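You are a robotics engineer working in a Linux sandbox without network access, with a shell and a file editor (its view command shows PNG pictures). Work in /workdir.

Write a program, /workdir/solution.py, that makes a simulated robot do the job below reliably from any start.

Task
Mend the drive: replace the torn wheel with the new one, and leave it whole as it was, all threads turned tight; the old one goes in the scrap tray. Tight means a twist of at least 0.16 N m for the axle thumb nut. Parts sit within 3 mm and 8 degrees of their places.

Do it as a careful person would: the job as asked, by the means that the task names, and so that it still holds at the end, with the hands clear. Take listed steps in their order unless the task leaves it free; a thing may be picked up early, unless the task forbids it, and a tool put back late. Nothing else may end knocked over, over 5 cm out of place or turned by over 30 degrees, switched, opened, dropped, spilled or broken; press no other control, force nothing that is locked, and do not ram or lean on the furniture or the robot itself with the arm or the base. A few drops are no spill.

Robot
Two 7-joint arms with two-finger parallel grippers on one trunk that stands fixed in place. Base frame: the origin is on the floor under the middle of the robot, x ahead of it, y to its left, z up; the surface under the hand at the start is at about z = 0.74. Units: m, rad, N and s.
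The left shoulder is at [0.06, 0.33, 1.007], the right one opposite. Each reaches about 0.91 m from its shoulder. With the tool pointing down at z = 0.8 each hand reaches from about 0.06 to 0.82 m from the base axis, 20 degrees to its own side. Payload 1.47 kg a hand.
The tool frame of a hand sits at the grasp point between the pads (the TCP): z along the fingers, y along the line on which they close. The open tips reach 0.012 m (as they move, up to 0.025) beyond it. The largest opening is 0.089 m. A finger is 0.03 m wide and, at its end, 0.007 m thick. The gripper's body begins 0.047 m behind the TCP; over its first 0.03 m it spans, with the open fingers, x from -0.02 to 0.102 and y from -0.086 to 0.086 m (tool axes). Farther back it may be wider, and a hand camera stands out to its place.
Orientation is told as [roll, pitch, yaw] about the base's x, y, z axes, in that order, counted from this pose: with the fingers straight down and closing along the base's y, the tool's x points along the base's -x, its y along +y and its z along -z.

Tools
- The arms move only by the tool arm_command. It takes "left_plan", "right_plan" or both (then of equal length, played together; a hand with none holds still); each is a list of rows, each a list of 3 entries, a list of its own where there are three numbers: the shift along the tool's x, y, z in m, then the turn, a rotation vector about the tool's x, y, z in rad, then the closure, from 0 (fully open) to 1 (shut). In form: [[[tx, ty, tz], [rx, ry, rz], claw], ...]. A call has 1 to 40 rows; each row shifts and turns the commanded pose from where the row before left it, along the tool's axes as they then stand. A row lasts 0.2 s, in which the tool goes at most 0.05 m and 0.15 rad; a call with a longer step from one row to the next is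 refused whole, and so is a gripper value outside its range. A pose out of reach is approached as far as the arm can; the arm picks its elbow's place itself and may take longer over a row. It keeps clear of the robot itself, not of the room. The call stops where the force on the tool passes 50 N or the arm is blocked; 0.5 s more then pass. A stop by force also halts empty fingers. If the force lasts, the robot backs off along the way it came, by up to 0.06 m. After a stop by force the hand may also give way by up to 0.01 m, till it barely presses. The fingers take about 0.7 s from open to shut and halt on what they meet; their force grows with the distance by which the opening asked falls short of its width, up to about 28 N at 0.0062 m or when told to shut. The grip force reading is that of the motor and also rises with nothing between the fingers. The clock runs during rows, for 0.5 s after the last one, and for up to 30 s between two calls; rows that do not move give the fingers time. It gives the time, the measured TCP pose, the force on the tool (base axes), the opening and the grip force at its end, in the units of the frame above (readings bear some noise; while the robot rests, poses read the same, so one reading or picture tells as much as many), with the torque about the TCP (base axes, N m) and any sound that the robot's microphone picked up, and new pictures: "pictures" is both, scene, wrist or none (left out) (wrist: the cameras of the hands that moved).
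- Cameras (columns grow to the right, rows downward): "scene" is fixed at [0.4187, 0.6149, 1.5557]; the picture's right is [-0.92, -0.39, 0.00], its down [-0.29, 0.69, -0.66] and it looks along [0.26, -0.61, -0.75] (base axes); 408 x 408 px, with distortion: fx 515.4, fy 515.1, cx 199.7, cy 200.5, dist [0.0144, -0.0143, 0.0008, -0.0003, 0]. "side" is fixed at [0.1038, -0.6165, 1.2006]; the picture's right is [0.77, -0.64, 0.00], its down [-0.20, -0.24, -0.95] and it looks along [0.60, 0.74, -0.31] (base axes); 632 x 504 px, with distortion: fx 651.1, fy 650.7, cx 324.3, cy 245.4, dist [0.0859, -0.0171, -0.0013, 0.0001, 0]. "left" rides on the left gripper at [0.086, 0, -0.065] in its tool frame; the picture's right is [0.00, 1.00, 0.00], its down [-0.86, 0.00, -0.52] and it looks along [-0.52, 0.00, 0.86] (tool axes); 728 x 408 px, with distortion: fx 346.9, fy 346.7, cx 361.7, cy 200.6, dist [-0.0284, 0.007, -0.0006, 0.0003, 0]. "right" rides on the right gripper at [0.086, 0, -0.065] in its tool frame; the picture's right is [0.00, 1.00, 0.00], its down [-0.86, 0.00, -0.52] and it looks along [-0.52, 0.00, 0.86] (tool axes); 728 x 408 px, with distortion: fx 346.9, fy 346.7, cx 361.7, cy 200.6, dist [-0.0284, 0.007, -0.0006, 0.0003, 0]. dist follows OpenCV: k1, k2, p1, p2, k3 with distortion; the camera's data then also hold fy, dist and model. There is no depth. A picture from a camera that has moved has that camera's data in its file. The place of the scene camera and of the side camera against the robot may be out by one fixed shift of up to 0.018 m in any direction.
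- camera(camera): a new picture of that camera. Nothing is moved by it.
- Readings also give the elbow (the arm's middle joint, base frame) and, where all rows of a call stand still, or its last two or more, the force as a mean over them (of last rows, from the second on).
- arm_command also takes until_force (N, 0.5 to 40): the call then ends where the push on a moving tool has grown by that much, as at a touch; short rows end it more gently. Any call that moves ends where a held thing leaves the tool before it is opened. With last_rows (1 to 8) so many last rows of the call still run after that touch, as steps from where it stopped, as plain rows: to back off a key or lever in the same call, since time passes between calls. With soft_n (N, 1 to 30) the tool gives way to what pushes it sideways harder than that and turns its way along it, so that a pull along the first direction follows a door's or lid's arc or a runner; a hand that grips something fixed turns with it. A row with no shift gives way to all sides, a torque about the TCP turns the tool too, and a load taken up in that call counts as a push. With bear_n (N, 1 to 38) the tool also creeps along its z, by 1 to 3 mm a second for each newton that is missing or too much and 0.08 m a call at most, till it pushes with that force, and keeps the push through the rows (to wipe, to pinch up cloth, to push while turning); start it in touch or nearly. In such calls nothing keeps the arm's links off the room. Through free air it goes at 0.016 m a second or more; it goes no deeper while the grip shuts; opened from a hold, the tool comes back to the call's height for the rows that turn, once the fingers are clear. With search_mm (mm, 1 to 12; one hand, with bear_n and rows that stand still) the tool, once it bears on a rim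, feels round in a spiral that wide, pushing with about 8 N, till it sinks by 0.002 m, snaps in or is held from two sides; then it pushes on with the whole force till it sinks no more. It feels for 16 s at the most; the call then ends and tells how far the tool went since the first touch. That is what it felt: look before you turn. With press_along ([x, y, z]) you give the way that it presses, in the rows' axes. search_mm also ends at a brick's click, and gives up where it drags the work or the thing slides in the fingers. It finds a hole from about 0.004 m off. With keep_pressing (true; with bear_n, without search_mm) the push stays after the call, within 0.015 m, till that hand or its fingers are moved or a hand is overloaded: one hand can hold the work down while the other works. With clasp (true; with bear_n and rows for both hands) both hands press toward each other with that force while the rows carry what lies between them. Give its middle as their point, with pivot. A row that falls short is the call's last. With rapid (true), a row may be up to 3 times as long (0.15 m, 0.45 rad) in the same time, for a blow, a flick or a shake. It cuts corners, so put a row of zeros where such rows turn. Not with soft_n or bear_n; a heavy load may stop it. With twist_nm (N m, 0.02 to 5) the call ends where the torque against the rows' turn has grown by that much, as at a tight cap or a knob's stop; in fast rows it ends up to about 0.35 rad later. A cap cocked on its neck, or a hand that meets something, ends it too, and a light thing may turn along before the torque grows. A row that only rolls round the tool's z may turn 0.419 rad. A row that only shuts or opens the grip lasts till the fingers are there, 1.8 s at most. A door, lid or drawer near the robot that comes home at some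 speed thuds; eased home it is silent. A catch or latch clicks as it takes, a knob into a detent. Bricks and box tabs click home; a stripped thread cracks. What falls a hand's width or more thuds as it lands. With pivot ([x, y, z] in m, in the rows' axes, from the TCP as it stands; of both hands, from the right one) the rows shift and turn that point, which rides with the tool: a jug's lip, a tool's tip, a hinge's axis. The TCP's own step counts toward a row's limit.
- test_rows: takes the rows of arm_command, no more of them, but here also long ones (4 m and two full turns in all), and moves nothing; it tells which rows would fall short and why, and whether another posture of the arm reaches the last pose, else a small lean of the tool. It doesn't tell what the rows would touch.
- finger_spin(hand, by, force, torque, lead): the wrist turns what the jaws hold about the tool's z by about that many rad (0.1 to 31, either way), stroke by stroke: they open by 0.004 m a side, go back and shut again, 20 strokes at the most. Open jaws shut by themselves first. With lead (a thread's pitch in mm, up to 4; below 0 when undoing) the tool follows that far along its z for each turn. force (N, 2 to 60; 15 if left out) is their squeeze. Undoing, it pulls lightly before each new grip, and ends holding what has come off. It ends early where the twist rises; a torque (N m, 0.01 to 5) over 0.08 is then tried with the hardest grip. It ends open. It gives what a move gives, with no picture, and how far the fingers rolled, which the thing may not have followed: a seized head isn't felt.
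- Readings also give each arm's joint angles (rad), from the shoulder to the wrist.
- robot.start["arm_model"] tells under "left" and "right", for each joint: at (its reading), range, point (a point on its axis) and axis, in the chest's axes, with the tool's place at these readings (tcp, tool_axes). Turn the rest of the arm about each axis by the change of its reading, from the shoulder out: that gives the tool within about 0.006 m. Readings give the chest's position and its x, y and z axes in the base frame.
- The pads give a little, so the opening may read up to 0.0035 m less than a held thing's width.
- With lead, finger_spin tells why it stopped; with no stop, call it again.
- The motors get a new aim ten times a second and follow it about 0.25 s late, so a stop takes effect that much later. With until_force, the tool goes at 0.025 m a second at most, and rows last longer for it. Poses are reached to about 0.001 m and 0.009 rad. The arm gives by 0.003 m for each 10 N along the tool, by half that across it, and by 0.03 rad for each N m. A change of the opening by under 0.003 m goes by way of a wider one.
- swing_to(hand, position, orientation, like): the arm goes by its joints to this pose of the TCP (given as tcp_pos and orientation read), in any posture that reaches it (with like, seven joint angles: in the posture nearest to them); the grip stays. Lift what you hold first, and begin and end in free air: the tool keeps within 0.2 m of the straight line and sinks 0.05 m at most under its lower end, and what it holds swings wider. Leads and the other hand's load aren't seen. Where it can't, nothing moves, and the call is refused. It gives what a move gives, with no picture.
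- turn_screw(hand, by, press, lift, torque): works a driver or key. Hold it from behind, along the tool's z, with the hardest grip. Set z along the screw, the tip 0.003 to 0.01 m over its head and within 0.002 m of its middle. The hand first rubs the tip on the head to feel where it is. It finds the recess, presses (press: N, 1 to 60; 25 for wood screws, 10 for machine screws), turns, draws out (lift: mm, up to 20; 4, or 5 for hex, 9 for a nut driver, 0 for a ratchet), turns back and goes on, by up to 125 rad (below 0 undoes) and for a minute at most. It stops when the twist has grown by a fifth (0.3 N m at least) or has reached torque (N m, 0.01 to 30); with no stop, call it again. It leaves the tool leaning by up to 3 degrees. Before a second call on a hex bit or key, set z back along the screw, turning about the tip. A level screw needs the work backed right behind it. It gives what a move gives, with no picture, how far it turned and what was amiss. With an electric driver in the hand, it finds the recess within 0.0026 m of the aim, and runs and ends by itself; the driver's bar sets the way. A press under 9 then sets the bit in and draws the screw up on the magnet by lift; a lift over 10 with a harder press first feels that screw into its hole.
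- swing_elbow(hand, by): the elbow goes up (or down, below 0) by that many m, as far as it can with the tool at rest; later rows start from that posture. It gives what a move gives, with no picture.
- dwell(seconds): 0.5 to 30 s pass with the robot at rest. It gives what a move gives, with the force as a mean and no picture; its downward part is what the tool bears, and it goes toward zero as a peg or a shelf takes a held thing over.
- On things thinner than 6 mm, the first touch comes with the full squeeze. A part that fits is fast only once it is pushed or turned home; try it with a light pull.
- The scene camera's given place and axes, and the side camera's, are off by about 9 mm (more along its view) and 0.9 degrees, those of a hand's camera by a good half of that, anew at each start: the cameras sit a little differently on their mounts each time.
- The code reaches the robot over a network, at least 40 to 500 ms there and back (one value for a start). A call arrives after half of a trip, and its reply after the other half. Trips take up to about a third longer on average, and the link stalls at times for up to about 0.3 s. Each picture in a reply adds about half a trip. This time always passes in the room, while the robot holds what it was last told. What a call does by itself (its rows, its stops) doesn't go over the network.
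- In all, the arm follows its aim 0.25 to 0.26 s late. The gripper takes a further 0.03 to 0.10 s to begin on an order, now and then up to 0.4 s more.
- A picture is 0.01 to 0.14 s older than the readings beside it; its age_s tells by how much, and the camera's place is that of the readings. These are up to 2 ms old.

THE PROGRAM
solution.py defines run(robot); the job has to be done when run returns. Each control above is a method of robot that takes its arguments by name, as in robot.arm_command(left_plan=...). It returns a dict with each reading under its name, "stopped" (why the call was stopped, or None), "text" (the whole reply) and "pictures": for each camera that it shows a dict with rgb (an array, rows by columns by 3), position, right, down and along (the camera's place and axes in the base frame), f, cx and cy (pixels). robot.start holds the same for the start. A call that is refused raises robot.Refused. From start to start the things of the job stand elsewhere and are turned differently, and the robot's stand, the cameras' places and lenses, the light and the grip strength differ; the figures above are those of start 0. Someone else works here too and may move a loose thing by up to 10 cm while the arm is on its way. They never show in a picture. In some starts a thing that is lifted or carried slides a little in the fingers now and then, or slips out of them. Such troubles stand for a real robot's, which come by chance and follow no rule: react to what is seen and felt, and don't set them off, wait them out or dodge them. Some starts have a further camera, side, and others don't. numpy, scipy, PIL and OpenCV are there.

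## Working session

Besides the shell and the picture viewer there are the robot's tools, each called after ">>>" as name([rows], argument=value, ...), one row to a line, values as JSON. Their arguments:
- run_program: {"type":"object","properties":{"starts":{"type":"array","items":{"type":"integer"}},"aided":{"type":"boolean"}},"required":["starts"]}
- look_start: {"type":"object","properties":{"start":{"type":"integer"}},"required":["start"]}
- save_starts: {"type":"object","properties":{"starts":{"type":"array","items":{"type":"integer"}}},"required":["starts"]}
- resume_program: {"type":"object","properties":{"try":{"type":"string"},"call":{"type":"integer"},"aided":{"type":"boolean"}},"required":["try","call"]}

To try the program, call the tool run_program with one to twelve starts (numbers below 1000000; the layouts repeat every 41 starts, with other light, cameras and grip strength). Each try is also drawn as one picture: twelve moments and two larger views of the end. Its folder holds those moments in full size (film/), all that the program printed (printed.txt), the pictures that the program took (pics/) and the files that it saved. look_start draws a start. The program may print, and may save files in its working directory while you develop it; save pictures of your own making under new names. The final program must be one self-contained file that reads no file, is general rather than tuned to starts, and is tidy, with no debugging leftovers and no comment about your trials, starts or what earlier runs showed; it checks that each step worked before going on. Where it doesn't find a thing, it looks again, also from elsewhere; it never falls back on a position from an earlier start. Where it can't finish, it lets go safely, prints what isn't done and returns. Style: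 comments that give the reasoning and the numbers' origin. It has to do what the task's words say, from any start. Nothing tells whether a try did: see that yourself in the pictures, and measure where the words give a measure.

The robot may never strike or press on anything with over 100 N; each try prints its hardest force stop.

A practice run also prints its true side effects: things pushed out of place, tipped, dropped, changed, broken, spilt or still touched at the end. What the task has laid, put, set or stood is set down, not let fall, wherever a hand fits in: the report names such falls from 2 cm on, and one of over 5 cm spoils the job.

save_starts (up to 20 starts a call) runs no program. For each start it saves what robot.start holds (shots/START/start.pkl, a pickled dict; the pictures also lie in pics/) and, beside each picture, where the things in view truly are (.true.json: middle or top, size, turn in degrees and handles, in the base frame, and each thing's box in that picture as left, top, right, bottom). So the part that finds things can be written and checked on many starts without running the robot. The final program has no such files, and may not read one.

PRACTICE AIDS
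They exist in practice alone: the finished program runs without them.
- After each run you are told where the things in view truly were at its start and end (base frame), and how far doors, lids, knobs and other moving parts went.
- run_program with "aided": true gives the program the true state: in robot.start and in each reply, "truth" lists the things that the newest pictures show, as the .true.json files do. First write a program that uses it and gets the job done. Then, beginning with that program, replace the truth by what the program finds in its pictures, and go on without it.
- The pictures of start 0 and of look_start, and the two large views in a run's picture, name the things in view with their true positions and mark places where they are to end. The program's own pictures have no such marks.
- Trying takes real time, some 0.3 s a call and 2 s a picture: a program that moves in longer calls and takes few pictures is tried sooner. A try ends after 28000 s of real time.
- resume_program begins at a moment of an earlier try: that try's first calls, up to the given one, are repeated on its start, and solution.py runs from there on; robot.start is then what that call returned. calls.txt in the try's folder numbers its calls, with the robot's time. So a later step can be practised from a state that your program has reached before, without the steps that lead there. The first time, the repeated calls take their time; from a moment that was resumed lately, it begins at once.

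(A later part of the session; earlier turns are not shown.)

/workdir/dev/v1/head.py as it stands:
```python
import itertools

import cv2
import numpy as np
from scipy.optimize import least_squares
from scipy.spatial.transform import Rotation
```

```bash
cd /workdir/dev; cat p4_job.py
```

```text
STUD_TOP = 0.852
NUT_START = SEAT[NUT] + 0.008   # the nut sinks this far onto the stud before its thread takes
PITCH = 1.25                    # mm
TIGHTEN_TO = 0.26               # N m: the 0.16 asked, and four times the torque reading's noise
TRAY_FLOOR = TABLE + 0.004
FINGER_GAP = 0.016              # how much wider than a part the fingers open for it
MAT_MIDDLE, MAT_HALF = (0.6, 0.0), 0.56

# Where the drive is to lie in the hand's axes, and the twist, for the camera's calibration:
# from all round and from near and far, so that the mount's shift and turn can be told apart.
CALIBRATION_VIEWS = [((0.0, 0.0, -0.085), 0.6), ((0.03, 0.055, -0.10), 1.3),
                     ((-0.03, -0.05, -0.07), 2.2), ((0.0, 0.0, -0.05), 3.3),
                     ((0.01, 0.0, -0.15), 1.7)]
# Poses (x, y to the hand's own side, twist) from which the hands' cameras cover the mat.
LOOKOUTS = [(0.46, 0.04, 0.6), (0.52, 0.28, 0.6), (0.62, 0.10, 1.4), (0.54, 0.10, 3.3),
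            (0.60, 0.30, 4.6)]


def grip_in_part(part, yaw, lean):
    """The hand's pose in a part's axes when it grips it, leaning about the closing line."""
    pose = Pose(np.zeros(3), yaw, lean * np.array([np.sin(yaw), -np.cos(yaw), 0.0]))
    tips = part.tips_at + 0.015 * abs(np.sin(lean))   # a leaning finger's corner dips
    return pose.moved(tips * UP + tip_length(part.grip_width) * pose.R[:, 2])


def hand_outline(opening):
    """Points on the underside of the fingers, the gripper's body and the camera's stalk."""
    def slab(xs, ys, z):
        return np.array(list(itertools.product(xs, ys, [z])))

    tip, half, width = -tip_length(opening), opening / 2, (-0.015, 0.0, 0.015)
    return np.concatenate([slab(width, (-half - 0.008, -half, half, half + 0.008), tip),
                           slab(width, (-half - 0.022, half + 0.022), tip + 0.017),
                           slab(width, (-half - 0.04, half + 0.04), 0.025),
                           slab(np.linspace(-0.035, 0.035, 5), np.linspace(-0.088, 0.088, 11), 0.047),
                           slab(np.linspace(-0.11, -0.05, 5), (-0.03, -0.01, 0.01, 0.03), 0.047)])


class Job:
    """What is known of the scene, and the steps of the repair."""

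    def __init__(self, robot):
        self.robot = robot
        self.hands = [Hand(robot, "left"), Hand(robot, "right")]   # later: nearest to the drive first
        self.active = None
        self.axle = None   # its place, and the turn of its hexagon
        self.at = {}       # where each part was last seen

    def use(self, hand):
        """Only one hand at a time is over the work."""
        if self.active not in (None, hand):
            self.active.retire()
        self.active = hand
        return hand

    # Finding things

    def lookouts(self, first):
        """Pictures of the mat from one pose after another; a hand with a load looks alone."""
        hands = [first] if first.part else sorted(self.hands, key=lambda hand: hand is not first)
        for poses in (LOOKOUTS[:2], LOOKOUTS[2:]):
            for hand, (x, y, twist) in itertools.product(hands, poses):
                if not hand.part:
                    hand.set_opening(OPENING_MAX)
                self.use(hand).travel(hand.posed([x, hand.sign * y, 1.0], twist))
                yield hand.look()

    def find_drive(self):
        """A rough place is enough here; the hands' cameras give a better one than the fixed ones."""
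        pictures, sides = self.robot.start["pictures"], {hand.side: hand for hand in self.hands}
        views = [View(pictures[name], sides.get(name))
                 for name in sorted(pictures, key=lambda name: name not in sides)]
        for hand in self.hands:
            hand.retire()
        for view in itertools.chain(views, self.lookouts(self.hands[0])):
            for place in ring_search(view, DRIVE_RINGS, SEAT[NUT], MAT_MIDDLE, MAT_HALF):
                return place
        raise Trouble("no drive with a torn wheel is in sight")

    def calibration_views(self, hand):
        self.use(hand)
        nut = vec(self.axle.p, SEAT[NUT] + NUT.height / 2)
        for offset, twist in CALIBRATION_VIEWS:
            poses = (hand.posed(nut, twist, outward) for outward in np.arange(0.0, 0.5, 0.05))
            for pose in (pose.moved(-pose.R @ offset) for pose in poses):
                if hand.spare_reach(pose) > 0.01:
                    hand.move(pose, within=0.06)
                    yield hand.look()
                    break

    def measure_drive(self):
        """Calibrates both hands' cameras on the drive, and measures the axle with the nearer one."""
        self.axle = Pose(self.find_drive())
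        self.hands.sort(key=lambda hand: apart(hand.shoulder, self.axle.p))
        for hand in self.hands:
            views = []
            for _ in range(2):
                views += self.calibration_views(hand)
                hand.mount, axle, share = calibrate(views, self.axle, hand is not self.hands[0])
                if hand is self.hands[0]:
                    self.axle = axle
                if share > GOOD_FIT:
                    break
            else:
                raise Trouble(f"the {hand.side} camera does not show the drive as it should be")
        self.at = {part: self.axle.at_height(SEAT[part]) for part in (OLD_WHEEL, DISC, NUT)}

    def over_axle(self, pose):
        return apart(pose.p, self.axle.p) < 0.012

    def on_axle(self, part):
        return self.over_axle(self.at[part])

    def in_tray(self, part):
        inside = self.at[TRAY].inverse().place(self.at[part].p)
        return np.abs(inside[:2]).max() < 0.084 - part.radius

    def covering(self, part, hand):
        """The other parts that may stand between a hand's camera and this one."""
        others = [(other, pose) for other, pose in self.at.items()
                  if other not in (part, hand.part)
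                  and not (part in self.at and self.on_axle(part) and pose.p[2] < self.at[part].p[2])]
        return others + ([(hand.part, hand.part_pose)] if hand.part not in (None, part) else [])

    def recognise(self, view, part, centre, half):
        """Looks for a part on the axle, on the table and in the tray; notes it if it is there."""
        others = self.covering(part, view.hand)
        known = self.at.get(part)
        pose = None
        if known is not None:
            on_axle = self.on_axle(part)
            guess = Pose(vec(self.axle.p, known.p[2]), known.yaw) if on_axle else known
            pose, share = fit([view], part, guess, ON_AXLE if on_axle else RESTING, others)
            if share < GOOD_FIT:
                pose = None
        for foot in (TABLE, TRAY_FLOOR)[:1 if part is TRAY else 2]:
            pose = pose or spot(view, part, foot, centre, half, others)
        if pose:
            self.at[part] = pose
        return pose is not None

    def search(self, part):
        """Looks for a part from where the hand is, then from all round."""
        hand = self.active
        if not hand.part:
            hand.work_fingers(OPENING_MAX)
        for view in itertools.chain([hand.look()], self.lookouts(hand)):
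            if self.recognise(view, part, MAT_MIDDLE, MAT_HALF):
                return
        raise Trouble(f"the {part.name} is nowhere to be seen")

    def confirm(self, hand, part, within):
        """Measures a part anew from close by; it must be where it was believed to be."""
        before = self.at[part]
        if not self.recognise(hand.look(), part, before.p, 0.14):
            raise Setback(f"the {part.name} is not where it was", part)
        if apart(self.at[part].p, before.p) > within:
            raise Setback(f"the {part.name} has moved")

    def measure_hold(self, hand):
        """Measures how the part lies in the fingers, in which it may have slid."""
        view, part, best = hand.look(), hand.part, (None, 0.0)
        for drop in (0.0, 0.004, 0.008, -0.004, 0.012):
            found = fit([view], part, hand.part_pose.moved(-drop * UP), HELD)
            best = max(best, found, key=lambda entry: entry[1])
            if best[1] > 0.7:
                break
        if best[1] > GOOD_FIT - 0.1:
            hand.hold = hand.pose.inverse() @ best[0]

    # Choosing poses

    def posts(self, but):
        """Everything near the table as upright cylinders: rows of x, y, radius and top."""
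        rows = [[*self.axle.p[:2], 0.085, TABLE + 0.012], [*self.axle.p[:2], 0.035, SEAT[OLD_WHEEL]],
                [*self.axle.p[:2], 0.012, STUD_TOP]]
        for part, pose in self.at.items():
            if part is TRAY:
                rows += [[x, y, 0.012, z] for x, y, z in pose.place(TRAY.outline[0])]
            elif part is not but:
                rows.append([*pose.p[:2], part.radius, pose.p[2] + part.height])
        return np.array(rows)

    def clearance(self, points, but):
        posts = self.posts(but)
        beside = np.linalg.norm(points[:, None, :2] - posts[:, :2], axis=-1) - posts[:, 2]
        return np.maximum(beside, points[:, None, 2] - posts[:, 3]).min()

    def best_pose(self, hand, part, poses):
        """Of these poses for gripping or setting down a part the easiest one, or None."""
        best, lowest = None, np.inf
        outline = hand_outline(part.grip_width + FINGER_GAP)
        for pose in poses:
            at_axle = self.over_axle(pose)
            # On the axle a part has to go straight up till it is off the stud.
            lift = STUD_TOP + 0.003 - SEAT[part] if at_axle else 0.03
            spare = hand.spare_reach(pose.moved(lift * UP))
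            twist = hand.twist_of(pose)
            # A card stands 0.2 m behind the axle; back there the camera must not point away.
            toward_card = pose.p[0] > self.axle.p[0] + 0.06 and np.cos(twist) < 0
            if spare < 0 or toward_card or not hand.reaches(pose):
                continue
            room = 0.02 if at_axle else min(self.clearance(pose.place(outline), part), 0.02)
            # Upright, clear and well within reach; then the camera on the robot's side; then
            # little turning.
            cost = (8 * pose.tilt - 60 * room + 80 * max(0.012 - spare, 0.0)
                    - 0.3 * np.cos(twist) + 0.1 * abs(twist - hand.twist))
            if room > 0.001 and cost < lowest:
                best, lowest = pose, cost
        return best

    def grip_pose(self, hand, part, pose):
        """The hub has twelve flats, and the pads should meet two of them squarely."""
        leans = [0.0] if self.over_axle(pose) else np.arange(-0.5, 0.51, 0.1)
        return self.best_pose(hand, part, (pose @ grip_in_part(part, yaw, lean)
                                           for lean in leans for yaw in np.arange(12) * np.pi / 6))

    def release_pose(self, hand, part, hold, goal):
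        """The hand's pose that brings a part, held like this, to the goal; or None."""
        count = 6 if part.period and self.over_axle(goal) else 18
        back = hold.inverse()
        return self.best_pose(hand, part, (goal @ Pose(np.zeros(3), yaw) @ back
                                           for yaw in np.arange(count) * 2 * np.pi / count))

    def free_place(self, hand, part, hold, taker):
        """A place on the bare mat where the hand can set the part down and the taker get it."""
        room = part.radius + 0.035
        cells = np.array(list(itertools.product(np.arange(0.36, 0.76, 0.02),
                                                np.arange(-0.48, 0.49, 0.02), [TABLE])))
        patch = np.concatenate([circle(r, 0.0, 24)[0] for r in np.linspace(0.01, room, 5)])
        green = np.zeros((len(cells), len(patch)), bool)
        # Near the drive, for a short way; not nearer than 0.48 m to the shoulder if it can be
        # helped, since the arm is cramped there.
        order = np.argsort([apart(cell, self.axle.p) + 2 * max(0.48 - apart(cell, taker.shoulder), 0)
                            for cell in cells])
        for view in self.lookouts(hand):
            green |= view.paint("green", cells[:, None] + patch) > 0.5
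            for index in order[green.all(1)[order]]:
                goal = Pose(cells[index])
                if (apart(goal.p, self.axle.p) > 0.11 + part.radius
                        and apart(goal.p, taker.shoulder) < 0.66
                        and self.clearance(goal.place(patch), part) > 0
                        and self.release_pose(hand, part, hold, goal)):
                    return goal
        raise Trouble(f"there is no free place for the {part.name}")

    def delivers(self, hand, part, hold, goal):
        """Whether a hand can bring a part, held like this, straight to the goal."""
        if goal is None or self.over_axle(goal) and hold.tilt > 0.09:
            return False   # on the axle the hand presses along its fingers, so it has to be upright
        return self.release_pose(hand, part, hold, goal) is not None

    def next_stop(self, hand, part, hold, goal):
        """The goal, or a place on the mat from which the hand nearest to it can go on."""
        if self.delivers(hand, part, hold, goal):
            return goal
        taker = min(self.hands, key=lambda other: apart(other.shoulder, (goal or self.axle).p))
        return self.free_place(hand, part, hold, taker)

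    def choose_hand(self, part, goal):
        """The hand that is to take a part next, and how the part will lie in it."""
        grips = [(hand, self.grip_pose(hand, part, self.at[part])) for hand in self.hands]
        holds = [(hand, grip.inverse() @ self.at[part]) for hand, grip in grips if grip]
        if not holds:
            raise Trouble(f"neither hand can get at the {part.name}")
        return min(holds, key=lambda entry: entry[1].tilt
                   + (0.0 if self.delivers(entry[0], part, entry[1], goal) else 0.25))

    # Handling

    def approach(self, hand, part):
        """Brings the open fingers round a part, with a look from above and one from close by."""
        def grip_in_its_axes():
            pose = self.grip_pose(hand, part, self.at[part])
            if pose is None:
                raise Setback(f"the {hand.side} hand cannot get at the {part.name}")
            return self.at[part].inverse() @ pose

        hand.set_opening(OPENING_MAX)
        self.use(hand).travel(hand.over(self.at[part] @ grip_in_its_axes()))
        self.confirm(hand, part, 0.015)
        grip = grip_in_its_axes()
        above = (part.height - part.tips_at + 0.012) * UP
        hand.set_opening(part.grip_width + FINGER_GAP)
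        hand.travel((self.at[part] @ grip).moved(above))
        self.confirm(hand, part, 0.005)
        goal = self.at[part] @ grip
        hand.settle(goal.moved(above))
        if hand.feel(goal, 6) and hand.pose.p[2] > goal.p[2] + 0.003:
            raise Setback(f"the fingers met something on their way to the {part.name}", part)

    def take(self, hand, part):
        self.approach(hand, part)
        if part is NUT and self.on_axle(NUT):
            self.unscrew(hand)
        hand.work_fingers(0.0)
        if abs(hand.opening - part.grip_width) > 0.004:
            hand.work_fingers(part.grip_width + FINGER_GAP)
            raise Setback(f"the fingers did not close on the {part.name}", part)
        hand.part, hand.hold = part, hand.pose.inverse() @ self.at[part]
        self.lift(hand)

    def lift(self, hand):
        """Straight up and gently till the part is off the stud, then to the cruising height."""
        if self.over_axle(hand.part_pose):
            for _ in range(3):
                rise = STUD_TOP + 0.003 - hand.part_pose.p[2]
                if rise < 0.002 or not hand.feel(hand.pose.moved(rise * UP), 10):
                    break
            else:
                part = self.release(hand)
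                raise Setback(f"the {part.name} sticks on the axle", part)
        hand.rise()

    def release(self, hand):
        part = hand.part
        self.at[part], hand.part = hand.part_pose, None
        hand.work_fingers(part.grip_width + FINGER_GAP)
        hand.rise()
        return part

    def carry(self, hand, goal):
        """Carries the held part to high over the goal; returns the goal turned as the part is."""
        pose = self.release_pose(hand, hand.part, hand.hold, goal)
        if pose is None:
            raise Setback(f"the {hand.part.name} cannot be brought to its place like this")
        goal = pose @ hand.hold
        self.use(hand).travel(hand.over(pose))
        self.measure_hold(hand)
        return goal

    def set_down(self, hand, goal):
        """Lowers the held part till it is felt to stand, and lets go."""
        part, floor = hand.part, goal.p[2]
        goal = self.carry(hand, goal)
        if floor > TABLE + 0.001:
            self.confirm(hand, TRAY, 0.01)
            goal = Pose(self.at[TRAY].p, goal.yaw)
        hand.move(hand.bringing(goal, floor + 0.035), step=0.02)   # over the tray's wall
        touched = hand.feel(hand.bringing(goal, floor - 0.008), 3)
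        if not touched or hand.part_pose.p[2] > floor + 0.003:
            self.measure_hold(hand)
            if hand.part_pose.p[2] > floor + 0.005:
                raise Setback(f"the {part.name} does not come to stand there")
        self.release(hand)
        self.at[part] = self.at[part].at_height(floor)

    def slip_on(self, hand, goal):
        """Lowers the held part over the stud and down to its seat, and lets go."""
        part = hand.part
        seat = NUT_START if part is NUT else SEAT[part]
        aim = self.carry(hand, goal)
        # The hexagon has 0.06 rad of play each way, so further tries are turned by that much.
        for turned in (0.0, 0.0, 0.06, -0.06):
            goal = aim @ Pose(np.zeros(3), turned)
            hand.settle(hand.bringing(goal, STUD_TOP + 0.005))
            self.measure_hold(hand)
            hand.settle(hand.bringing(goal, STUD_TOP + 0.005))
            if self.sink(hand, goal, seat):
                break
            hand.feel(hand.pose.moved((STUD_TOP + 0.005 - hand.part_pose.p[2]) * UP), 10)
        else:
            raise Trouble(f"the {part.name} does not go onto the axle")
        if part is NUT:
            hand.part = None
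            self.spin(hand, 2 * np.pi, TIGHTEN_TO)   # a turn, so that its thread holds it
            self.at[NUT] = goal.at_height(seat)
            hand.rise()
        else:
            self.release(hand)

    def sink(self, hand, goal, seat):
        """Feels the part down the axle; tells whether it got to the seat.

        It may catch on the stud's end, the step under the stud and the hexagon's end."""
        for height in np.linspace(STUD_TOP - 0.004, seat - 0.003, 2 + int((STUD_TOP - seat) / 0.02)):
            if hand.feel(hand.bringing(goal, height), 4):
                break
        for searches in range(4):
            self.measure_hold(hand)
            if hand.part_pose.p[2] < seat + 0.0025:
                return True
            if searches < 3:
                hand.command(hand.still_rows(5), bear_n=8, search_mm=4)
                # The search can leave the tool leaning.
                hand.feel(hand.bringing(Pose(hand.part_pose.p, goal.yaw), hand.part_pose.p[2]), 10)
        return False

    def bring(self, part, goal_now, arrived):
        """Brings a part from wherever it is to a goal, till a look shows that it has arrived.

        A goal of None is any free place on the mat."""
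        lost = None
        for _ in range(12):
            try:
                if lost:
                    self.search(lost)
                    lost = None
                hand = self.active
                if hand.part:
                    stop = self.next_stop(hand, part, hand.hold, goal_now())
                elif arrived():
                    return
                else:
                    hand, hold = self.choose_hand(part, goal_now())
                    stop = self.next_stop(hand, part, hold, goal_now())
                    self.take(hand, part)
                (self.slip_on if self.over_axle(stop) else self.set_down)(hand, stop)
                hand.work_fingers(OPENING_MAX)
                self.confirm(hand, part, 0.01)
            except Setback as setback:
                print(f"Trying again: {setback}.")
                lost = setback.lost or lost
                self.active.rise()
        raise Trouble(f"the {part.name} could not be brought to its place")

    # The nut

    def spin(self, hand, angle, torque):
        """Turns the nut, inward for a positive angle; returns why that stopped early, or ''."""
        hand.reply = self.robot.finger_spin(hand=hand.side, by=angle, force=15, torque=torque,
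                                            lead=float(np.sign(angle)) * PITCH)
        hand.set_opening(hand.opening)
        return hand.reply["stopped"] or ""

    def follow_nut(self, hand):
        """Measures how high the nut stands by now, and sets the open fingers round it again."""
        self.confirm(hand, NUT, 0.005)
        hand.settle(Pose(self.at[NUT].p + grip_in_part(NUT, 0.0, 0.0).p, hand.pose.yaw))

    def unscrew(self, hand):
        """About seven turns, of which a call makes three; it ends holding the nut once it is off."""
        for _ in range(8):
            self.spin(hand, -31.0, 0.5)
            if hand.opening < NUT.grip_width + 0.004:
                self.at[NUT] = Pose(hand.pose.p - grip_in_part(NUT, 0.0, 0.0).p, hand.pose.yaw)
                return
            self.follow_nut(hand)
        raise Trouble("the nut does not come off")

    def tighten(self):
        """Tight is what the wrist feels as the twist asked for while the nut is seen on the disc."""
        hand = self.hands[0]
        self.approach(hand, NUT)
        for _ in range(8):
            stopped = self.spin(hand, 31.0, TIGHTEN_TO)
            self.follow_nut(hand)
            if "twist" in stopped and self.at[NUT].p[2] < SEAT[NUT] + 0.002:
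                hand.rise()
                return
        raise Trouble("the nut does not turn tight")

    # The steps

    def survey(self):
        """Nothing is taken apart before the new wheel and the tray have been seen."""
        missing = [NEW_WHEEL, TRAY]
        for view in self.lookouts(self.active):
            missing = [part for part in missing
                       if not self.recognise(view, part, MAT_MIDDLE, MAT_HALF)]
            if not missing:
                return
        raise Trouble(f"the {missing[0].name} is nowhere to be seen")

    def take_off(self, part):
        self.bring(part, lambda: None, lambda: not self.on_axle(part))

    def scrap(self):
        self.bring(OLD_WHEEL, lambda: self.at[TRAY].at_height(TRAY_FLOOR),
                   lambda: self.in_tray(OLD_WHEEL))

    def put_on(self, part):
        highest = (NUT_START if part is NUT else SEAT[part]) + 0.0025
        self.bring(part, lambda: self.axle.at_height(SEAT[part]),
                   lambda: self.on_axle(part) and self.at[part].p[2] < highest)

    def let_go(self):
        """Sets down whatever is still held, and takes the hands away."""
        hand = self.active
        for _ in range(3):
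            if hand and hand.part:
                try:
                    self.set_down(hand, self.free_place(hand, hand.part, hand.hold, hand))
                except (Trouble, self.robot.Refused) as trouble:
                    print(f"While letting go: {trouble}.")
        for hand in self.hands:
            try:
                hand.retire()
            except (Trouble, self.robot.Refused) as trouble:
                print(f"While taking the {hand.side} hand away: {trouble}.")


def run(robot):
    job = Job(robot)
    steps = [("find the drive", job.measure_drive),
             ("find the new wheel and the scrap tray", job.survey),
             ("take the nut off", lambda: job.take_off(NUT)),
             ("take the disc off", lambda: job.take_off(DISC)),
             ("put the torn wheel in the scrap tray", job.scrap),
             ("put the new wheel on", lambda: job.put_on(NEW_WHEEL)),
             ("put the disc on", lambda: job.put_on(DISC)),
             ("put the nut on", lambda: job.put_on(NUT)),
             ("turn the nut tight", job.tighten)]
    setbacks = 0
    while steps:
        try:
            steps[0][1]()
            print(f"Done: {steps.pop(0)[0]}.")
        except (Trouble, robot.Refused) as trouble:
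            setbacks += 1
            if not isinstance(trouble, Setback) or setbacks > 4:
                print(f"Stopped: {trouble}.")
                print("Not done: " + "; ".join(name for name, _ in steps) + ".")
                break
            print(f"Trying again: {trouble}.")
    job.let_go()
```

```bash
cd /workdir/dev; cat devtail.py t20.py t13.py drops.py e8.py summ.py lg.sh pv.py util.py; nproc; free -g; ls ../runs | tail -30
```

```text
# ---- dev only ----
import pickle as _pickle, traceback as _tb, sys as _sys, time as _time
_NAMES={'nut':'axle thumb nut','disc':'clamp disc'}
class Recorder:
    def __init__(s, robot):
        s._r = robot; s.start = robot.start; s.Refused = robot.Refused; s.n = 0; s.log = open('calls_log.txt','w'); s.T={}; s.job=None
    def note(s,*a): print('      #',*a,file=s.log,flush=True)
    def __getattr__(s, name):
        f = getattr(s._r, name)
        def call(**kw):
            s.n += 1
            r = f(**kw)
            side = kw.get('hand') or ('left' if 'left_plan' in kw or kw.get('camera')=='left' else 'right')
            st=[fr.name for fr in _tb.extract_stack()[:-1] if fr.name not in('<lambda>','command','run','_run','<module>','bring','call')][-3:]
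            if r.get('truth'): s.T={t['name']:t for t in r['truth']}
            if r.get('pictures'):
                h=[h for h in s.job.hands if h.side==side][0]
                d=dict(r); d['tag']='/'.join(st); d['mount']=h.mount; d['part']=h.part.name if h.part else None
                d['at']={p.name:(q.p,q.yaw,q.lean) for p,q in s.job.at.items()}; d['hold']=(h.hold.p,h.hold.yaw,h.hold.lean) if h.hold else None
                d['axle']=(s.job.axle.p,s.job.axle.yaw) if s.job.axle else None
                d['pictures'] = {c: dict(p, rgb=cv2.imencode('.png', p['rgb'])[1]) for c,p in r['pictures'].items()}
                _pickle.dump(d, open('v%03d.pkl' % s.n, 'wb'))
            opts = {k:(len(v) if k.endswith('plan') else v) for k,v in kw.items() if k not in('hand','like','position','orientation')}
            extra = {k:v for k,v in r.items() if k not in ('text','pictures','truth','stopped','time_s') and not k.startswith(('left','right','chest'))}
            j=r.get(side+'_joint angles') or [0]*7
            print(s.n, r.get('time_s'), '/'.join(st), name if name!='arm_command' else '', *[f'{k}={v}' for k,v in opts.items()], r.get(side+'_tcp_pos'), r.get(side+'_orientation'), 'F', r.get(side+'_wrist_force'), 'Tz', (r.get(side+'_torque') or [0,0,0])[2], 'w', r.get(side+'_gripper_width'), 'j237', j[1],j[2],j[6], extra or '', '|', r.get('stopped') or '', file=s.log, flush=True)
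            return r
        return call
def _err(rec,part,pose):
    t=rec.T.get(_NAMES.get(part.name,part.name))
    if not t: return ''
    e=(pose.p+pose.R[:,2]*part.height/2-t['centre'])*1e3
    return f"err {np.round(e,1)} yaw {np.degrees(wrap(pose.yaw-np.radians(t['yaw']),part.period)) if part.period else 0:.1f} truth {t['centre']} tilt {t['tilt']}"
_run=run
def run(robot):
    global fit
    rec=Recorder(robot); np.set_printoptions(precision=4,suppress=True,linewidth=200)
    init,recog,mh,md,fit0=Job.__init__,Job.recognise,Job.measure_hold,Job.measure_drive,fit
    shares=[]
    def fit(*a,**k):
        r=fit0(*a,**k); shares.append(round(r[1],2)); return r
    def _init(s,r): init(s,r); rec.job=s
    def _recog(s,view,part,*a,**k):
        shares.clear(); ok=recog(s,view,part,*a,**k)
        rec.note('recognise',part.name,ok,shares,*( (s.at[part].p,_err(rec,part,s.at[part])) if ok else (rec.T.get(_NAMES.get(part.name,part.name),''),))); return ok
    def _mh(s,hand):
        shares.clear(); r=mh(s,hand); rec.note('hold',hand.part.name,shares,hand.hold.p*1e3,'tilt %.1f'%np.degrees(hand.hold.tilt),_err(rec,hand.part,hand.part_pose)); return r
    def _md(s):
        md(s); rec.note('axle',s.axle.p,np.degrees(s.axle.yaw),_err(rec,OLD_WHEEL,s.at[OLD_WHEEL]),[h.mount*1e3 for h in s.hands])
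    Job.__init__,Job.recognise,Job.measure_hold,Job.measure_drive=_init,_recog,_mh,_md
    import builtins
    def _p(*a,**k):
        builtins.print(*a,**k)
        if 'file' not in k: rec.note('PRINT',*a)
    globals()['print']=_p
    _run(rec)
import sys,time; sys.path.insert(0,'/workdir/dev')
from drops import *
exec(''.join(open('/workdir/dev/'+f).read() for f in ('head.py','p1_motion.py','p2_view.py','p3_model.py')))
PARTS={p.name:p for p in (NUT,DISC,OLD_WHEEL,NEW_WHEEL,TRAY)}
class FakeHand:
    part=None
    def __init__(s,d):
        side=list(d['pictures'])[0]; s.mount=d['mount']; s.opening=d[side+'_gripper_width']
        s.pose=Pose(d[side+'_tcp_pos'],R=Rotation.from_euler('xyz',d[side+'_orientation']).as_matrix())
def V(d): return View(list(d['pictures'].values())[0],FakeHand(d))
def AT(d): return {PARTS[n]:Pose(*v) for n,v in d['at'].items()}
def draw(view,part,pose,others=()):
    im=np.clip(view.rgb,0,255).astype(np.uint8).copy()
    m=visible_marks(view,part,pose,others)
    for u,v in (view.project(pose.place(m.points)) if len(m.points) else []): cv2.circle(im,(int(round(u)),int(round(v))),1,(255,255,0),-1)
    return im
if __name__=='__main__':
    rng=np.random.default_rng(1); R={}
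    for run,name,ns in cases():
        key=f'{run[-2:]}:{ns[0]}'
        if len(ns)<4 or not (name in sys.argv[1].split(',') or key in sys.argv[1].split(',')): continue
        D=[load(f'{run}/v{n:03d}.pkl') for n in ns]; part=PARTS[name]
        T=[d['T'][NAMES.get(name,name)] for d in D if NAMES.get(name,name) in d['T']]
        if not T: continue
        t=T[-1]; views=[V(d) for d in D]
        others=[(p,q) for p,q in AT(D[0]).items() if p is not part]
        c=np.array(t['centre'])+np.r_[rng.uniform(-.06,.06,2),0]
        t0=time.time(); pose,share=locate(views,part,c,0.15,others)
        e=(pose.place(part.height/2*UP)-t['centre'])*1e3; tt=t['tilt'] if part is NUT else min(t['tilt'],180-t['tilt'])
        et=np.degrees(pose.tilt)-tt
        print(key,name,'share %.2f'%share,'err',np.round(e,1),'tilt',t['tilt'],'%.1f'%et,'%.0fs'%(time.time()-t0),'BAD' if np.abs(e).max()>2.5 or abs(et)>6 else '',flush=True)
        R[key]=(name,pose.p,pose.R,share)
    pickle.dump(R,open('/workdir/tmp/loc_%s.pkl'%sys.argv[1][:4].strip(),'wb'))
# offline checks: spot() on far views, planning on all layouts
import sys; sys.path.insert(0,'/workdir/dev')
from util import *
import json,time
exec(''.join(open(f'/workdir/dev/{n}.py').read() for n in ['head','p1_motion','p2_view','p3_model','p4_job']))
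np.set_printoptions(precision=2,suppress=True,linewidth=200)
class FakeRobot:
    def __init__(s,d): s.start=d
def truth(s):
    T={}
    for f in glob.glob(f'/workdir/shots/{s}/pics/*.true.json'):
        for t in json.load(open(f))['things']: T[t['name']]=t
    return T
if __name__=='__main__':
  for s in range(30):
    d=load(f'/workdir/shots/{s}/start.pkl'); T=truth(s)
    if not T: print('no truth'); break
    j=Job(FakeRobot(d)); j.axle=Pose(vec(T['torn wheel']['centre'],.838),-np.pi/2)
    j.hands.sort(key=lambda h:apart(h.shoulder,j.axle.p))
    j.at[NEW_WHEEL]=Pose(vec(T['new wheel']['centre'],.74),np.radians(T['new wheel']['yaw']))
    if 'scrap' in T: j.at[TRAY]=Pose(vec(T['scrap']['top'],.74),np.radians(T['scrap']['yaw']))
    t0=time.time(); o=f'{s} worker {j.hands[0].side}'
    try:
        h,hold=j.choose_hand(NEW_WHEEL,j.axle.at_height(.792)); g=j.grip_pose(h,NEW_WHEEL,j.at[NEW_WHEEL])
        o+=f' new: {h.side} lean {hold.tilt:.2f} twist {h.twist_of(g):.2f} room {j.clearance(g.place(hand_outline(.047)),NEW_WHEEL):.3f} direct {j.delivers(h,NEW_WHEEL,hold,j.axle.at_height(.792))}'
    except Trouble as e: o+=' '+str(e)
    if TRAY in j.at:
        j.at[OLD_WHEEL]=j.axle.at_height(.792); goal=j.at[TRAY].at_height(.744)
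        h,hold=j.choose_hand(OLD_WHEEL,goal); o+=f' | old: {h.side} direct {j.delivers(h,OLD_WHEEL,hold,goal)}'
    print(o,'%.1fs'%(time.time()-t0))
import glob,re
from util import *
NAMES={'nut':'axle thumb nut','disc':'clamp disc'}
def cases(prefix='015'):
    out=[]
    for run in sorted(glob.glob(f'/workdir/runs/{prefix}_*')):
        for l in open(run+'/printed.txt'):
            m=re.match(r'VIEWS (.*) \[(.*)\]',l)
            if m: out.append((run,m.group(1),[int(x) for x in m.group(2).split(',')]))
    return out
def crop(d,name,size=240):
    import lib_view

# ---- drop experiment ----
def _run(rec):
    import zlib
    rng=np.random.default_rng(zlib.crc32(rec.start['pictures']['scene']['rgb'].tobytes()))
    job=Job(rec); job.measure_drive(); job.survey()
    def truth(part): return rec.T.get(_NAMES.get(part.name,part.name))
    for part in (NUT,DISC,OLD_WHEEL,NEW_WHEEL):
        for k in range(3):
            try:
                hand,_=job.choose_hand(part,None)
                job.take(hand,part)
                a=rng.uniform(0.55*np.pi,1.45*np.pi) if part.radius<0.03 else rng.uniform(0.45*np.pi,1.55*np.pi)
                r=rng.uniform(0.008,0.10 if part.radius<0.03 else 0.13)
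                d=np.array([np.cos(a),np.sin(a),0])
                p=vec(job.axle.p,CRUISE)+d*r
                hand.travel(hand.over(hand.posed(p-0.02*d,np.clip(hand.twist,0.8,5.4))))
                rows=hand.rows_through([hand.pose.moved(0.06*d)],0.02)
                hand.part=None; hand.set_opening(part.grip_width+0.012)
                for row in rows: row[2]=hand.closure
                hand.command(rows+hand.still_rows(5))
            except Trouble as t:
                print('trouble',t); hand=job.active
                if hand.part: job.release(hand)
                hand.rise()
            hand.set_opening(OPENING_MAX)
            hand.move(hand.pose.at_height(0.95),within=0.1)
            rec.T={}
            hand.command(hand.still_rows(1),pictures='wrist')
            if not truth(part):
                for view in job.lookouts(hand):
                    if truth(part): break
            t=truth(part)
            print('DROP',part.name,'r %.3f'%r,t and (np.round(np.array(t['centre'])-vec(job.axle.p,0),3),t['tilt']),rec.n)
            if not t: break
            c=np.array(t['centre'])
            hand=job.use(min(job.hands,key=lambda h:apart(h.shoulder,c)))
            flat=min(t['tilt'],180-t['tilt'])<4
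            normal=flat and (abs(c[2]-part.height/2-TABLE)<0.005 or apart(c,job.axle.p)<0.004)
            ns=[]
            for twist in ((0.6,2.0,3.4,4.8) if not normal or t['tilt']>90 else (0.6,)):
                pose=hand.posed(vec(c,0.92),twist); pose=hand.over(pose.moved(-pose.R@[0.01,0,0]))
                try: hand.travel(pose)
                except Trouble as e: print('trouble',e)
                view=hand.look(); ns.append(rec.n)
            print('VIEWS',part.name,ns)
            ok=normal and job.recognise(view,part,c,0.05)
            if not ok:
                job.at.pop(part,None); break
    job.let_go()
import sys,re,glob,numpy as np
for run in sorted(sum((glob.glob(f'/workdir/runs/{a}*') for a in sys.argv[1:]),[])):
    L=open(run+'/calls_log.txt').read().splitlines(); print('==',run.split('/')[-1]); n=0; prev=''
    for l in L:
        if l[0]!=' ':
            n=l.split()[0]; why=l.split('|')[-1].strip() if '|' in l else ''
            F=re.search(r' F \[(.*?)\]',l); f=np.linalg.norm([float(x) for x in F.group(1).split(',')]) if F else 0
            j=re.search(r'j237 (\S+) (\S+) (\S+)',l)
            odd = 'search_mm' in l or 'swing_to' in l and int(n)>2 or f>9 or abs(float(j.group(2)))>1.3 or (why and not ('changed by' in why and ('set_down' in l or 'sink' in l)) and 'come off' not in why and 'twist at the wrist rose' not in why)
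            if odd: print(re.sub(r"\{'stopped.*?\} ",'',l)[:260].replace('left_plan=','L').replace('right_plan=','R'))
        else:
            e=re.search(r'err \[(.*?)\] yaw (\S+)',l); big=e and (np.abs([float(x) for x in e.group(1).split()]).max()>(4 if 'tray' in l else 2) or abs(float(e.group(2)))>2)
            sh=re.search(r'\[([\d., ]*)\]',l); shs=[float(x) for x in sh.group(1).split(',') if x.strip()] if sh and ('recog' in l or 'hold' in l) else [1]
            low= not shs or max(shs)<0.66 or len(shs)>2
            if big or low or 'False' in l or ('PRINT' in l and 'Done' not in l): print('  ',n,l.strip()[:230])
#!/bin/sh
# compact log view: lg.sh run from to
sed -e 's/left_plan=/L/; s/right_plan=/R/; s/ pictures=wrist/ pic/; s/the force on the tool changed by as much as was asked/TOUCH/' /workdir/runs/$1/calls_log.txt | awk -v a=${2:-0} -v b=${3:-9999} '{ if ($1 ~ /^[0-9]+$/) n=$1+0; if (n>=a && n<=b) print }' | cut -c1-${4:-230}
import sys; sys.path.insert(0,'/workdir/dev')
from util import *
import os
ims=[]
for a in sys.argv[2:]:
    run,n=(a.split(':') if ':' in a else (sys.argv[1],a))
    d=load(f'/workdir/runs/{run}/v{int(n):03d}.pkl'); im=list(d['pictures'].values())[0]['rgb'].copy()
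    cv2.putText(im,f"{run} {n} {d['tag']}",(5,15),0,0.45,(255,255,0),1); ims.append(im)
mosaic(ims,2)
import pickle, glob, cv2, numpy as np
def load(path):
    d = pickle.load(open(path,'rb'))
    for c,p in d['pictures'].items():
        if p['rgb'].ndim < 3: p['rgb'] = cv2.imdecode(p['rgb'], cv2.IMREAD_UNCHANGED)
    d['T'] = {t['name']: t for t in d.get('truth',[])}
    d['path'] = path
    return d
def views(run, tag=None):
    L = [load(f) for f in sorted(glob.glob(f'/workdir/runs/{run}/v*.pkl'))]
    return [d for d in L if tag is None or d['tag']==tag]
def mosaic(ims, cols, out='/workdir/tmp/m.png', scale=1.0):
    h=max(i.shape[0] for i in ims); w=max(i.shape[1] for i in ims)
    ims=[np.pad(i if i.ndim==3 else np.dstack([i]*3),((0,h-i.shape[0]),(0,w-i.shape[1]),(0,0))) for i in ims]
    while len(ims)%cols: ims.append(np.zeros_like(ims[0]))
    M=np.vstack([np.hstack(ims[r:r+cols]) for r in range(0,len(ims),cols)])
    if scale!=1: M=cv2.resize(M,None,fx=scale,fy=scale,interpolation=cv2.INTER_AREA if scale<1 else cv2.INTER_CUBIC)
    cv2.imwrite(out, M[:,:,::-1])
2
               total        used        free      shared  buff/cache   available
Mem:               3           0           3           0           0           3
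Swap:              0           0           0
011_start9
012_start0
013_start14
013_start27
013_start5
013_start9
014_start1
014_start10
014_start11
014_start12
014_start13
014_start15
014_start2
014_start3
014_start4
014_start6
014_start7
014_start8
015_start16
015_start17
015_start18
015_start19
015_start20
015_start21
015_start22
015_start23
015_start24
015_start25
015_start26
015_start28
```

```bash
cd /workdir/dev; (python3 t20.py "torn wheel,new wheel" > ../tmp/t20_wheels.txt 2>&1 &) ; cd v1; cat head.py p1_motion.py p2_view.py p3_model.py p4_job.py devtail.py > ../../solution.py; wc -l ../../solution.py
```

```text
1280 ../../solution.py
```

>>> run_program(starts=[16,17,18,19,20,21,22,23,24,25,28,29])

```text
start 16: the program ran to its end; ended at 633 s after 172 calls; force stops 0; side effects: none; picture: runs/016_start16/film.png
truly, at the start (base frame, m): new wheel middle [0.625, -0.106, 0.757], turned 51.0 degrees; clamp disc middle [0.615, 0.07, 0.832], turned -90.0 degrees; axle thumb nut middle [0.615, 0.07, 0.846], turned -90.0 degrees; torn wheel middle [0.615, 0.07, 0.809], turned -90.0 degrees; scrap top [0.56, 0.255, 0.744], turned -52.0 degrees; scrap tray middle [0.56, 0.255, 0.752], turned -52.0 degrees
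truly, at the end (base frame, m): new wheel middle [0.615, 0.07, 0.809], turned 90.0 degrees; clamp disc middle [0.615, 0.07, 0.832], turned -107.0 degrees; axle thumb nut middle [0.615, 0.07, 0.846], turned 36.0 degrees; torn wheel middle [0.56, 0.255, 0.761], turned -82.0 degrees; scrap top [0.56, 0.255, 0.744], turned -52.0 degrees; scrap tray middle [0.56, 0.255, 0.752], turned -52.0 degrees
Done: find the drive.
Done: find the new wheel and the scrap tray.
Done: take the nut off.
Done: take the disc off.
Done: put the torn wheel in the scrap tray.
Done: put the new wheel on.
Done: put the disc on.
Trying again: the nut has moved.
Done: put the nut on.
Done: turn the nut tight.

start 17: the program ran to its end; ended at 630 s after 164 calls; force stops 0; side effects: none; picture: runs/016_start17/film.png
truly, at the start (base frame, m): new wheel middle [0.575, -0.167, 0.757], turned -64.0 degrees; clamp disc middle [0.565, 0.02, 0.832], turned -90.0 degrees; axle thumb nut middle [0.565, 0.02, 0.846], turned -90.0 degrees; torn wheel middle [0.565, 0.02, 0.809], turned -90.0 degrees; scrap top [0.544, 0.223, 0.744], turned -107.0 degrees; scrap tray middle [0.544, 0.223, 0.752], turned -107.0 degrees
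truly, at the end (base frame, m): new wheel middle [0.565, 0.02, 0.809], turned -30.0 degrees; clamp disc middle [0.565, 0.02, 0.832], turned -103.0 degrees; axle thumb nut middle [0.565, 0.02, 0.846], turned 67.0 degrees; torn wheel middle [0.545, 0.224, 0.761], turned -57.0 degrees; scrap top [0.544, 0.223, 0.744], turned -107.0 degrees; scrap tray middle [0.544, 0.223, 0.752], turned -107.0 degrees
Done: find the drive.
Done: find the new wheel and the scrap tray.
Trying again: the nut slipped out of the fingers.
Done: take the nut off.
Done: take the disc off.
Done: put the torn wheel in the scrap tray.
Done: put the new wheel on.
Done: put the disc on.
Done: put the nut on.
Done: turn the nut tight.

start 18: the program ran to its end; ended at 558 s after 179 calls; force stops 0; side effects: none; picture: runs/016_start18/film.png
truly, at the start (base frame, m): new wheel middle [0.486, -0.027, 0.757], turned -55.0 degrees; clamp disc middle [0.615, 0.02, 0.832], turned -90.0 degrees; axle thumb nut middle [0.615, 0.02, 0.846], turned -90.0 degrees; torn wheel middle [0.615, 0.02, 0.809], turned -90.0 degrees; scrap top [0.531, 0.275, 0.744], turned -91.0 degrees; scrap tray middle [0.531, 0.275, 0.752], turned -91.0 degrees
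truly, at the end (base frame, m): new wheel middle [0.486, -0.027, 0.757], turned -55.0 degrees; clamp disc middle [0.634, 0.055, 0.827], turned -28.0 degrees; axle thumb nut middle [0.517, 0.164, 0.748], turned 2.0 degrees; torn wheel middle [0.615, 0.02, 0.809], turned -90.0 degrees; scrap top [0.531, 0.275, 0.744], turned -91.0 degrees; scrap tray middle [0.531, 0.275, 0.752], turned -91.0 degrees
Done: find the drive.
Done: find the new wheel and the scrap tray.
Trying again: the nut slipped out of the fingers.
Done: take the nut off.
Trying again: the disc slipped out of the fingers.
Done: take the disc off.
Trying again: the fingers met something on their way to the torn wheel.
Trying again: the fingers met something on their way to the torn wheel.
Trying again: the fingers met something on their way to the torn wheel.
Trying again: the fingers met something on their way to the torn wheel.
Trying again: the fingers met something on their way to the torn wheel.
Trying again: the fingers met something on their way to the torn wheel.
Trying again: the fingers met something on their way to the torn wheel.
Trying again: the fingers met something on their way to the torn wheel.
Trying again: the fingers met something on their way to the torn wheel.
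Trying again: the fingers met something on their way to the torn wheel.
Trying again: the fingers met something on their way to the torn wheel.
Trying again: the fingers met something on their way to the torn wheel.
Stopped: the torn wheel could not be brought to its place.
Not done: put the torn wheel in the scrap tray; put the new wheel on; put the disc on; put the nut on; turn the nut tight.

start 19: the program ran to its end; ended at 629 s after 168 calls; force stops 0; side effects: none; picture: runs/016_start19/film.png
truly, at the start (base frame, m): new wheel middle [0.605, -0.118, 0.757], turned 78.0 degrees; clamp disc middle [0.565, 0.02, 0.832], turned -90.0 degrees; axle thumb nut middle [0.565, 0.02, 0.846], turned -90.0 degrees; torn wheel middle [0.565, 0.02, 0.809], turned -90.0 degrees; scrap top [0.624, 0.237, 0.744], turned -74.0 degrees; scrap tray middle [0.624, 0.237, 0.752], turned -74.0 degrees
truly, at the end (base frame, m): new wheel middle [0.565, 0.02, 0.809], turned 90.0 degrees; clamp disc middle [0.565, 0.02, 0.832], turned -83.0 degrees; axle thumb nut middle [0.565, 0.02, 0.846], turned 58.0 degrees; torn wheel middle [0.624, 0.236, 0.761], turned -64.0 degrees; scrap tray middle [0.624, 0.237, 0.752], turned -74.0 degrees
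Done: find the drive.
Done: find the new wheel and the scrap tray.
Done: take the nut off.
Done: take the disc off.
Done: put the torn wheel in the scrap tray.
Done: put the new wheel on.
Done: put the disc on.
Done: put the nut on.
Done: turn the nut tight.

start 20: the program ran to its end; ended at 677 s after 170 calls; force stops 0; side effects: none; picture: runs/016_start20/film.png
truly, at the start (base frame, m): new wheel middle [0.627, -0.196, 0.757], turned -69.0 degrees; clamp disc middle [0.565, -0.03, 0.832], turned -90.0 degrees; axle thumb nut middle [0.565, -0.03, 0.846], turned -90.0 degrees; torn wheel middle [0.565, -0.03, 0.809], turned -90.0 degrees; scrap top [0.524, 0.256, 0.744], turned -129.0 degrees; scrap tray middle [0.524, 0.256, 0.752], turned -129.0 degrees
truly, at the end (base frame, m): new wheel middle [0.565, -0.03, 0.809], turned -30.0 degrees; clamp disc middle [0.565, -0.03, 0.832], turned -117.0 degrees; axle thumb nut middle [0.565, -0.03, 0.846], turned -5.0 degrees; torn wheel middle [0.525, 0.256, 0.761], turned -60.0 degrees; scrap top [0.524, 0.256, 0.744], turned -129.0 degrees; scrap tray middle [0.524, 0.256, 0.752], turned -129.0 degrees
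Done: find the drive.
Done: find the new wheel and the scrap tray.
Done: take the nut off.
Done: take the disc off.
Done: put the torn wheel in the scrap tray.
Done: put the new wheel on.
Done: put the disc on.
Done: put the nut on.
Done: turn the nut tight.

start 21: the program ran to its end; ended at 666 s after 182 calls; force stops 0; side effects: none; picture: runs/016_start21/film.png
truly, at the start (base frame, m): new wheel middle [0.67, -0.257, 0.757], turned 168.0 degrees; clamp disc middle [0.665, -0.08, 0.832], turned -90.0 degrees; axle thumb nut middle [0.665, -0.08, 0.846], turned -90.0 degrees; torn wheel middle [0.665, -0.08, 0.809], turned -90.0 degrees; scrap top [0.716, 0.157, 0.744], turned -97.0 degrees
truly, at the end (base frame, m): new wheel middle [0.665, -0.08, 0.809], turned 150.0 degrees; clamp disc middle [0.665, -0.08, 0.832], turned 12.0 degrees; axle thumb nut middle [0.665, -0.08, 0.846], turned -71.0 degrees; torn wheel middle [0.717, 0.157, 0.761], turned -67.0 degrees; scrap top [0.716, 0.157, 0.744], turned -97.0 degrees
Done: find the drive.
Done: find the new wheel and the scrap tray.
Done: take the nut off.
Done: take the disc off.
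Done: put the torn wheel in the scrap tray.
Done: put the new wheel on.
Done: put the disc on.
Done: put the nut on.
Done: turn the nut tight.

start 22: the program ran to its end; ended at 634 s after 168 calls; force stops 0; side effects: none; picture: runs/016_start22/film.png
truly, at the start (base frame, m): new wheel middle [0.514, -0.127, 0.757], turned -70.0 degrees; clamp disc middle [0.565, 0.07, 0.832], turned -90.0 degrees; axle thumb nut middle [0.565, 0.07, 0.846], turned -90.0 degrees; torn wheel middle [0.565, 0.07, 0.809], turned -90.0 degrees; scrap top [0.548, 0.308, 0.744], turned -128.0 degrees; scrap tray middle [0.548, 0.308, 0.752], turned -128.0 degrees
truly, at the end (base frame, m): new wheel middle [0.565, 0.07, 0.809], turned -30.0 degrees; clamp disc middle [0.565, 0.07, 0.832], turned 178.0 degrees; axle thumb nut middle [0.565, 0.07, 0.846], turned 77.0 degrees; torn wheel middle [0.548, 0.307, 0.761], turned -77.0 degrees; scrap top [0.548, 0.308, 0.744], turned -128.0 degrees; scrap tray middle [0.548, 0.308, 0.752], turned -128.0 degrees
Done: find the drive.
Done: find the new wheel and the scrap tray.
Done: take the nut off.
Done: take the disc off.
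Done: put the torn wheel in the scrap tray.
Done: put the new wheel on.
Done: put the disc on.
Done: put the nut on.
Done: turn the nut tight.

start 23: the program ran to its end; ended at 681 s after 194 calls; force stops 0; side effects: none; picture: runs/016_start23/film.png
truly, at the start (base frame, m): new wheel middle [0.718, -0.236, 0.757], turned 13.0 degrees; clamp disc middle [0.615, -0.13, 0.832], turned -90.0 degrees; axle thumb nut middle [0.615, -0.13, 0.846], turned -90.0 degrees; torn wheel middle [0.615, -0.13, 0.809], turned -90.0 degrees; scrap top [0.677, 0.08, 0.744], turned -84.0 degrees
truly, at the end (base frame, m): new wheel middle [0.615, -0.13, 0.809], turned 30.0 degrees; clamp disc middle [0.615, -0.129, 0.832], turned -69.0 degrees; axle thumb nut middle [0.615, -0.13, 0.846], turned -84.0 degrees; torn wheel middle [0.676, 0.08, 0.761], turned -73.0 degrees; scrap top [0.677, 0.08, 0.744], turned -84.0 degrees; colour tile middle [0.555, 0.82, 0.749], turned -82.0 degrees
Done: find the drive.
Done: find the new wheel and the scrap tray.
Done: take the nut off.
Done: take the disc off.
Done: put the torn wheel in the scrap tray.
Done: put the new wheel on.
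Done: put the disc on.
Done: put the nut on.
Done: turn the nut tight.

start 24: the program ran to its end; ended at 686 s after 178 calls; force stops 0; side effects: none; picture: runs/016_start24/film.png
truly, at the start (base frame, m): new wheel middle [0.618, -0.177, 0.757], turned 65.0 degrees; clamp disc middle [0.565, -0.03, 0.832], turned -90.0 degrees; axle thumb nut middle [0.565, -0.03, 0.846], turned -90.0 degrees; torn wheel middle [0.565, -0.03, 0.809], turned -90.0 degrees; scrap top [0.513, 0.223, 0.744], turned -69.0 degrees; scrap tray middle [0.513, 0.223, 0.752], turned -69.0 degrees
truly, at the end (base frame, m): new wheel middle [0.565, -0.03, 0.809], turned 90.0 degrees; clamp disc middle [0.565, -0.03, 0.832], turned -81.0 degrees; axle thumb nut middle [0.565, -0.03, 0.846], turned -114.0 degrees; torn wheel middle [0.511, 0.224, 0.761], turned -59.0 degrees; scrap top [0.513, 0.223, 0.744], turned -69.0 degrees; scrap tray middle [0.513, 0.223, 0.752], turned -69.0 degrees
Done: find the drive.
Done: find the new wheel and the scrap tray.
Done: take the nut off.
Done: take the disc off.
Done: put the torn wheel in the scrap tray.
Done: put the new wheel on.
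Done: put the disc on.
Done: put the nut on.
Done: turn the nut tight.

start 25: the program ran to its end; ended at 640 s after 178 calls; force stops 0; side effects: none; picture: runs/016_start25/film.png
truly, at the start (base frame, m): new wheel middle [0.493, -0.216, 0.757], turned 65.0 degrees; clamp disc middle [0.565, -0.03, 0.832], turned -90.0 degrees; axle thumb nut middle [0.565, -0.03, 0.846], turned -90.0 degrees; torn wheel middle [0.565, -0.03, 0.809], turned -90.0 degrees; scrap top [0.508, 0.159, 0.744], turned -129.0 degrees; scrap tray middle [0.508, 0.159, 0.752], turned -129.0 degrees
truly, at the end (base frame, m): new wheel middle [0.565, -0.03, 0.809], turned 90.0 degrees; clamp disc middle [0.565, -0.03, 0.832], turned -90.0 degrees; axle thumb nut middle [0.565, -0.03, 0.846], turned -29.0 degrees; torn wheel middle [0.508, 0.16, 0.761], turned -79.0 degrees; scrap top [0.508, 0.159, 0.744], turned -129.0 degrees; scrap tray middle [0.508, 0.159, 0.752], turned -129.0 degrees
Done: find the drive.
Done: find the new wheel and the scrap tray.
Done: take the nut off.
Done: take the disc off.
Done: put the torn wheel in the scrap tray.
Trying again: the new wheel has moved.
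Done: put the new wheel on.
Done: put the disc on.
Done: put the nut on.
Done: turn the nut tight.

start 28: the program ran to its end; ended at 701 s after 214 calls; force stops 0; side effects: none; picture: runs/016_start28/film.png
truly, at the start (base frame, m): new wheel middle [0.415, -0.037, 0.757], turned 144.0 degrees; clamp disc middle [0.565, -0.03, 0.832], turned -90.0 degrees; axle thumb nut middle [0.565, -0.03, 0.846], turned -90.0 degrees; torn wheel middle [0.565, -0.03, 0.809], turned -90.0 degrees; scrap top [0.536, 0.217, 0.744], turned -99.0 degrees; scrap tray middle [0.536, 0.217, 0.752], turned -99.0 degrees
truly, at the end (base frame, m): new wheel middle [0.565, -0.03, 0.809], turned 150.0 degrees; clamp disc middle [0.565, -0.03, 0.832], turned -143.0 degrees; axle thumb nut middle [0.565, -0.03, 0.846], turned -8.0 degrees; torn wheel middle [0.535, 0.217, 0.761], turned -69.0 degrees; scrap top [0.536, 0.217, 0.744], turned -99.0 degrees; scrap tray middle [0.536, 0.217, 0.752], turned -99.0 degrees
Done: find the drive.
Done: find the new wheel and the scrap tray.
Done: take the nut off.
Done: take the disc off.
Done: put the torn wheel in the scrap tray.
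Trying again: the new wheel slipped out of the fingers.
Trying again: the new wheel slipped out of the fingers.
Trying again: the new wheel slipped out of the fingers.
Done: put the new wheel on.
Done: put the disc on.
Done: put the nut on.
Done: turn the nut tight.

start 29: the program ran to its end; ended at 693 s after 201 calls; force stops 0; side effects: none; picture: runs/016_start29/film.png
truly, at the start (base frame, m): new wheel middle [0.411, -0.164, 0.757], turned 157.0 degrees; clamp disc middle [0.565, -0.03, 0.832], turned -90.0 degrees; axle thumb nut middle [0.565, -0.03, 0.846], turned -90.0 degrees; torn wheel middle [0.565, -0.03, 0.809], turned -90.0 degrees; scrap top [0.615, 0.23, 0.744], turned -67.0 degrees; scrap tray middle [0.615, 0.23, 0.752], turned -67.0 degrees
truly, at the end (base frame, m): new wheel middle [0.565, -0.03, 0.809], turned 150.0 degrees; clamp disc middle [0.565, -0.03, 0.832], turned -44.0 degrees; axle thumb nut middle [0.565, -0.03, 0.846], turned -113.0 degrees; torn wheel middle [0.614, 0.23, 0.761], turned -57.0 degrees; scrap top [0.615, 0.23, 0.744], turned -67.0 degrees; scrap tray middle [0.615, 0.23, 0.752], turned -67.0 degrees
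Done: find the drive.
Done: find the new wheel and the scrap tray.
Done: take the nut off.
Trying again: the disc slipped out of the fingers.
Trying again: the disc slipped out of the fingers.
Done: take the disc off.
Done: put the torn wheel in the scrap tray.
Trying again: the new wheel slipped out of the fingers.
Done: put the new wheel on.
Done: put the disc on.
Done: put the nut on.
Done: turn the nut tight.
```

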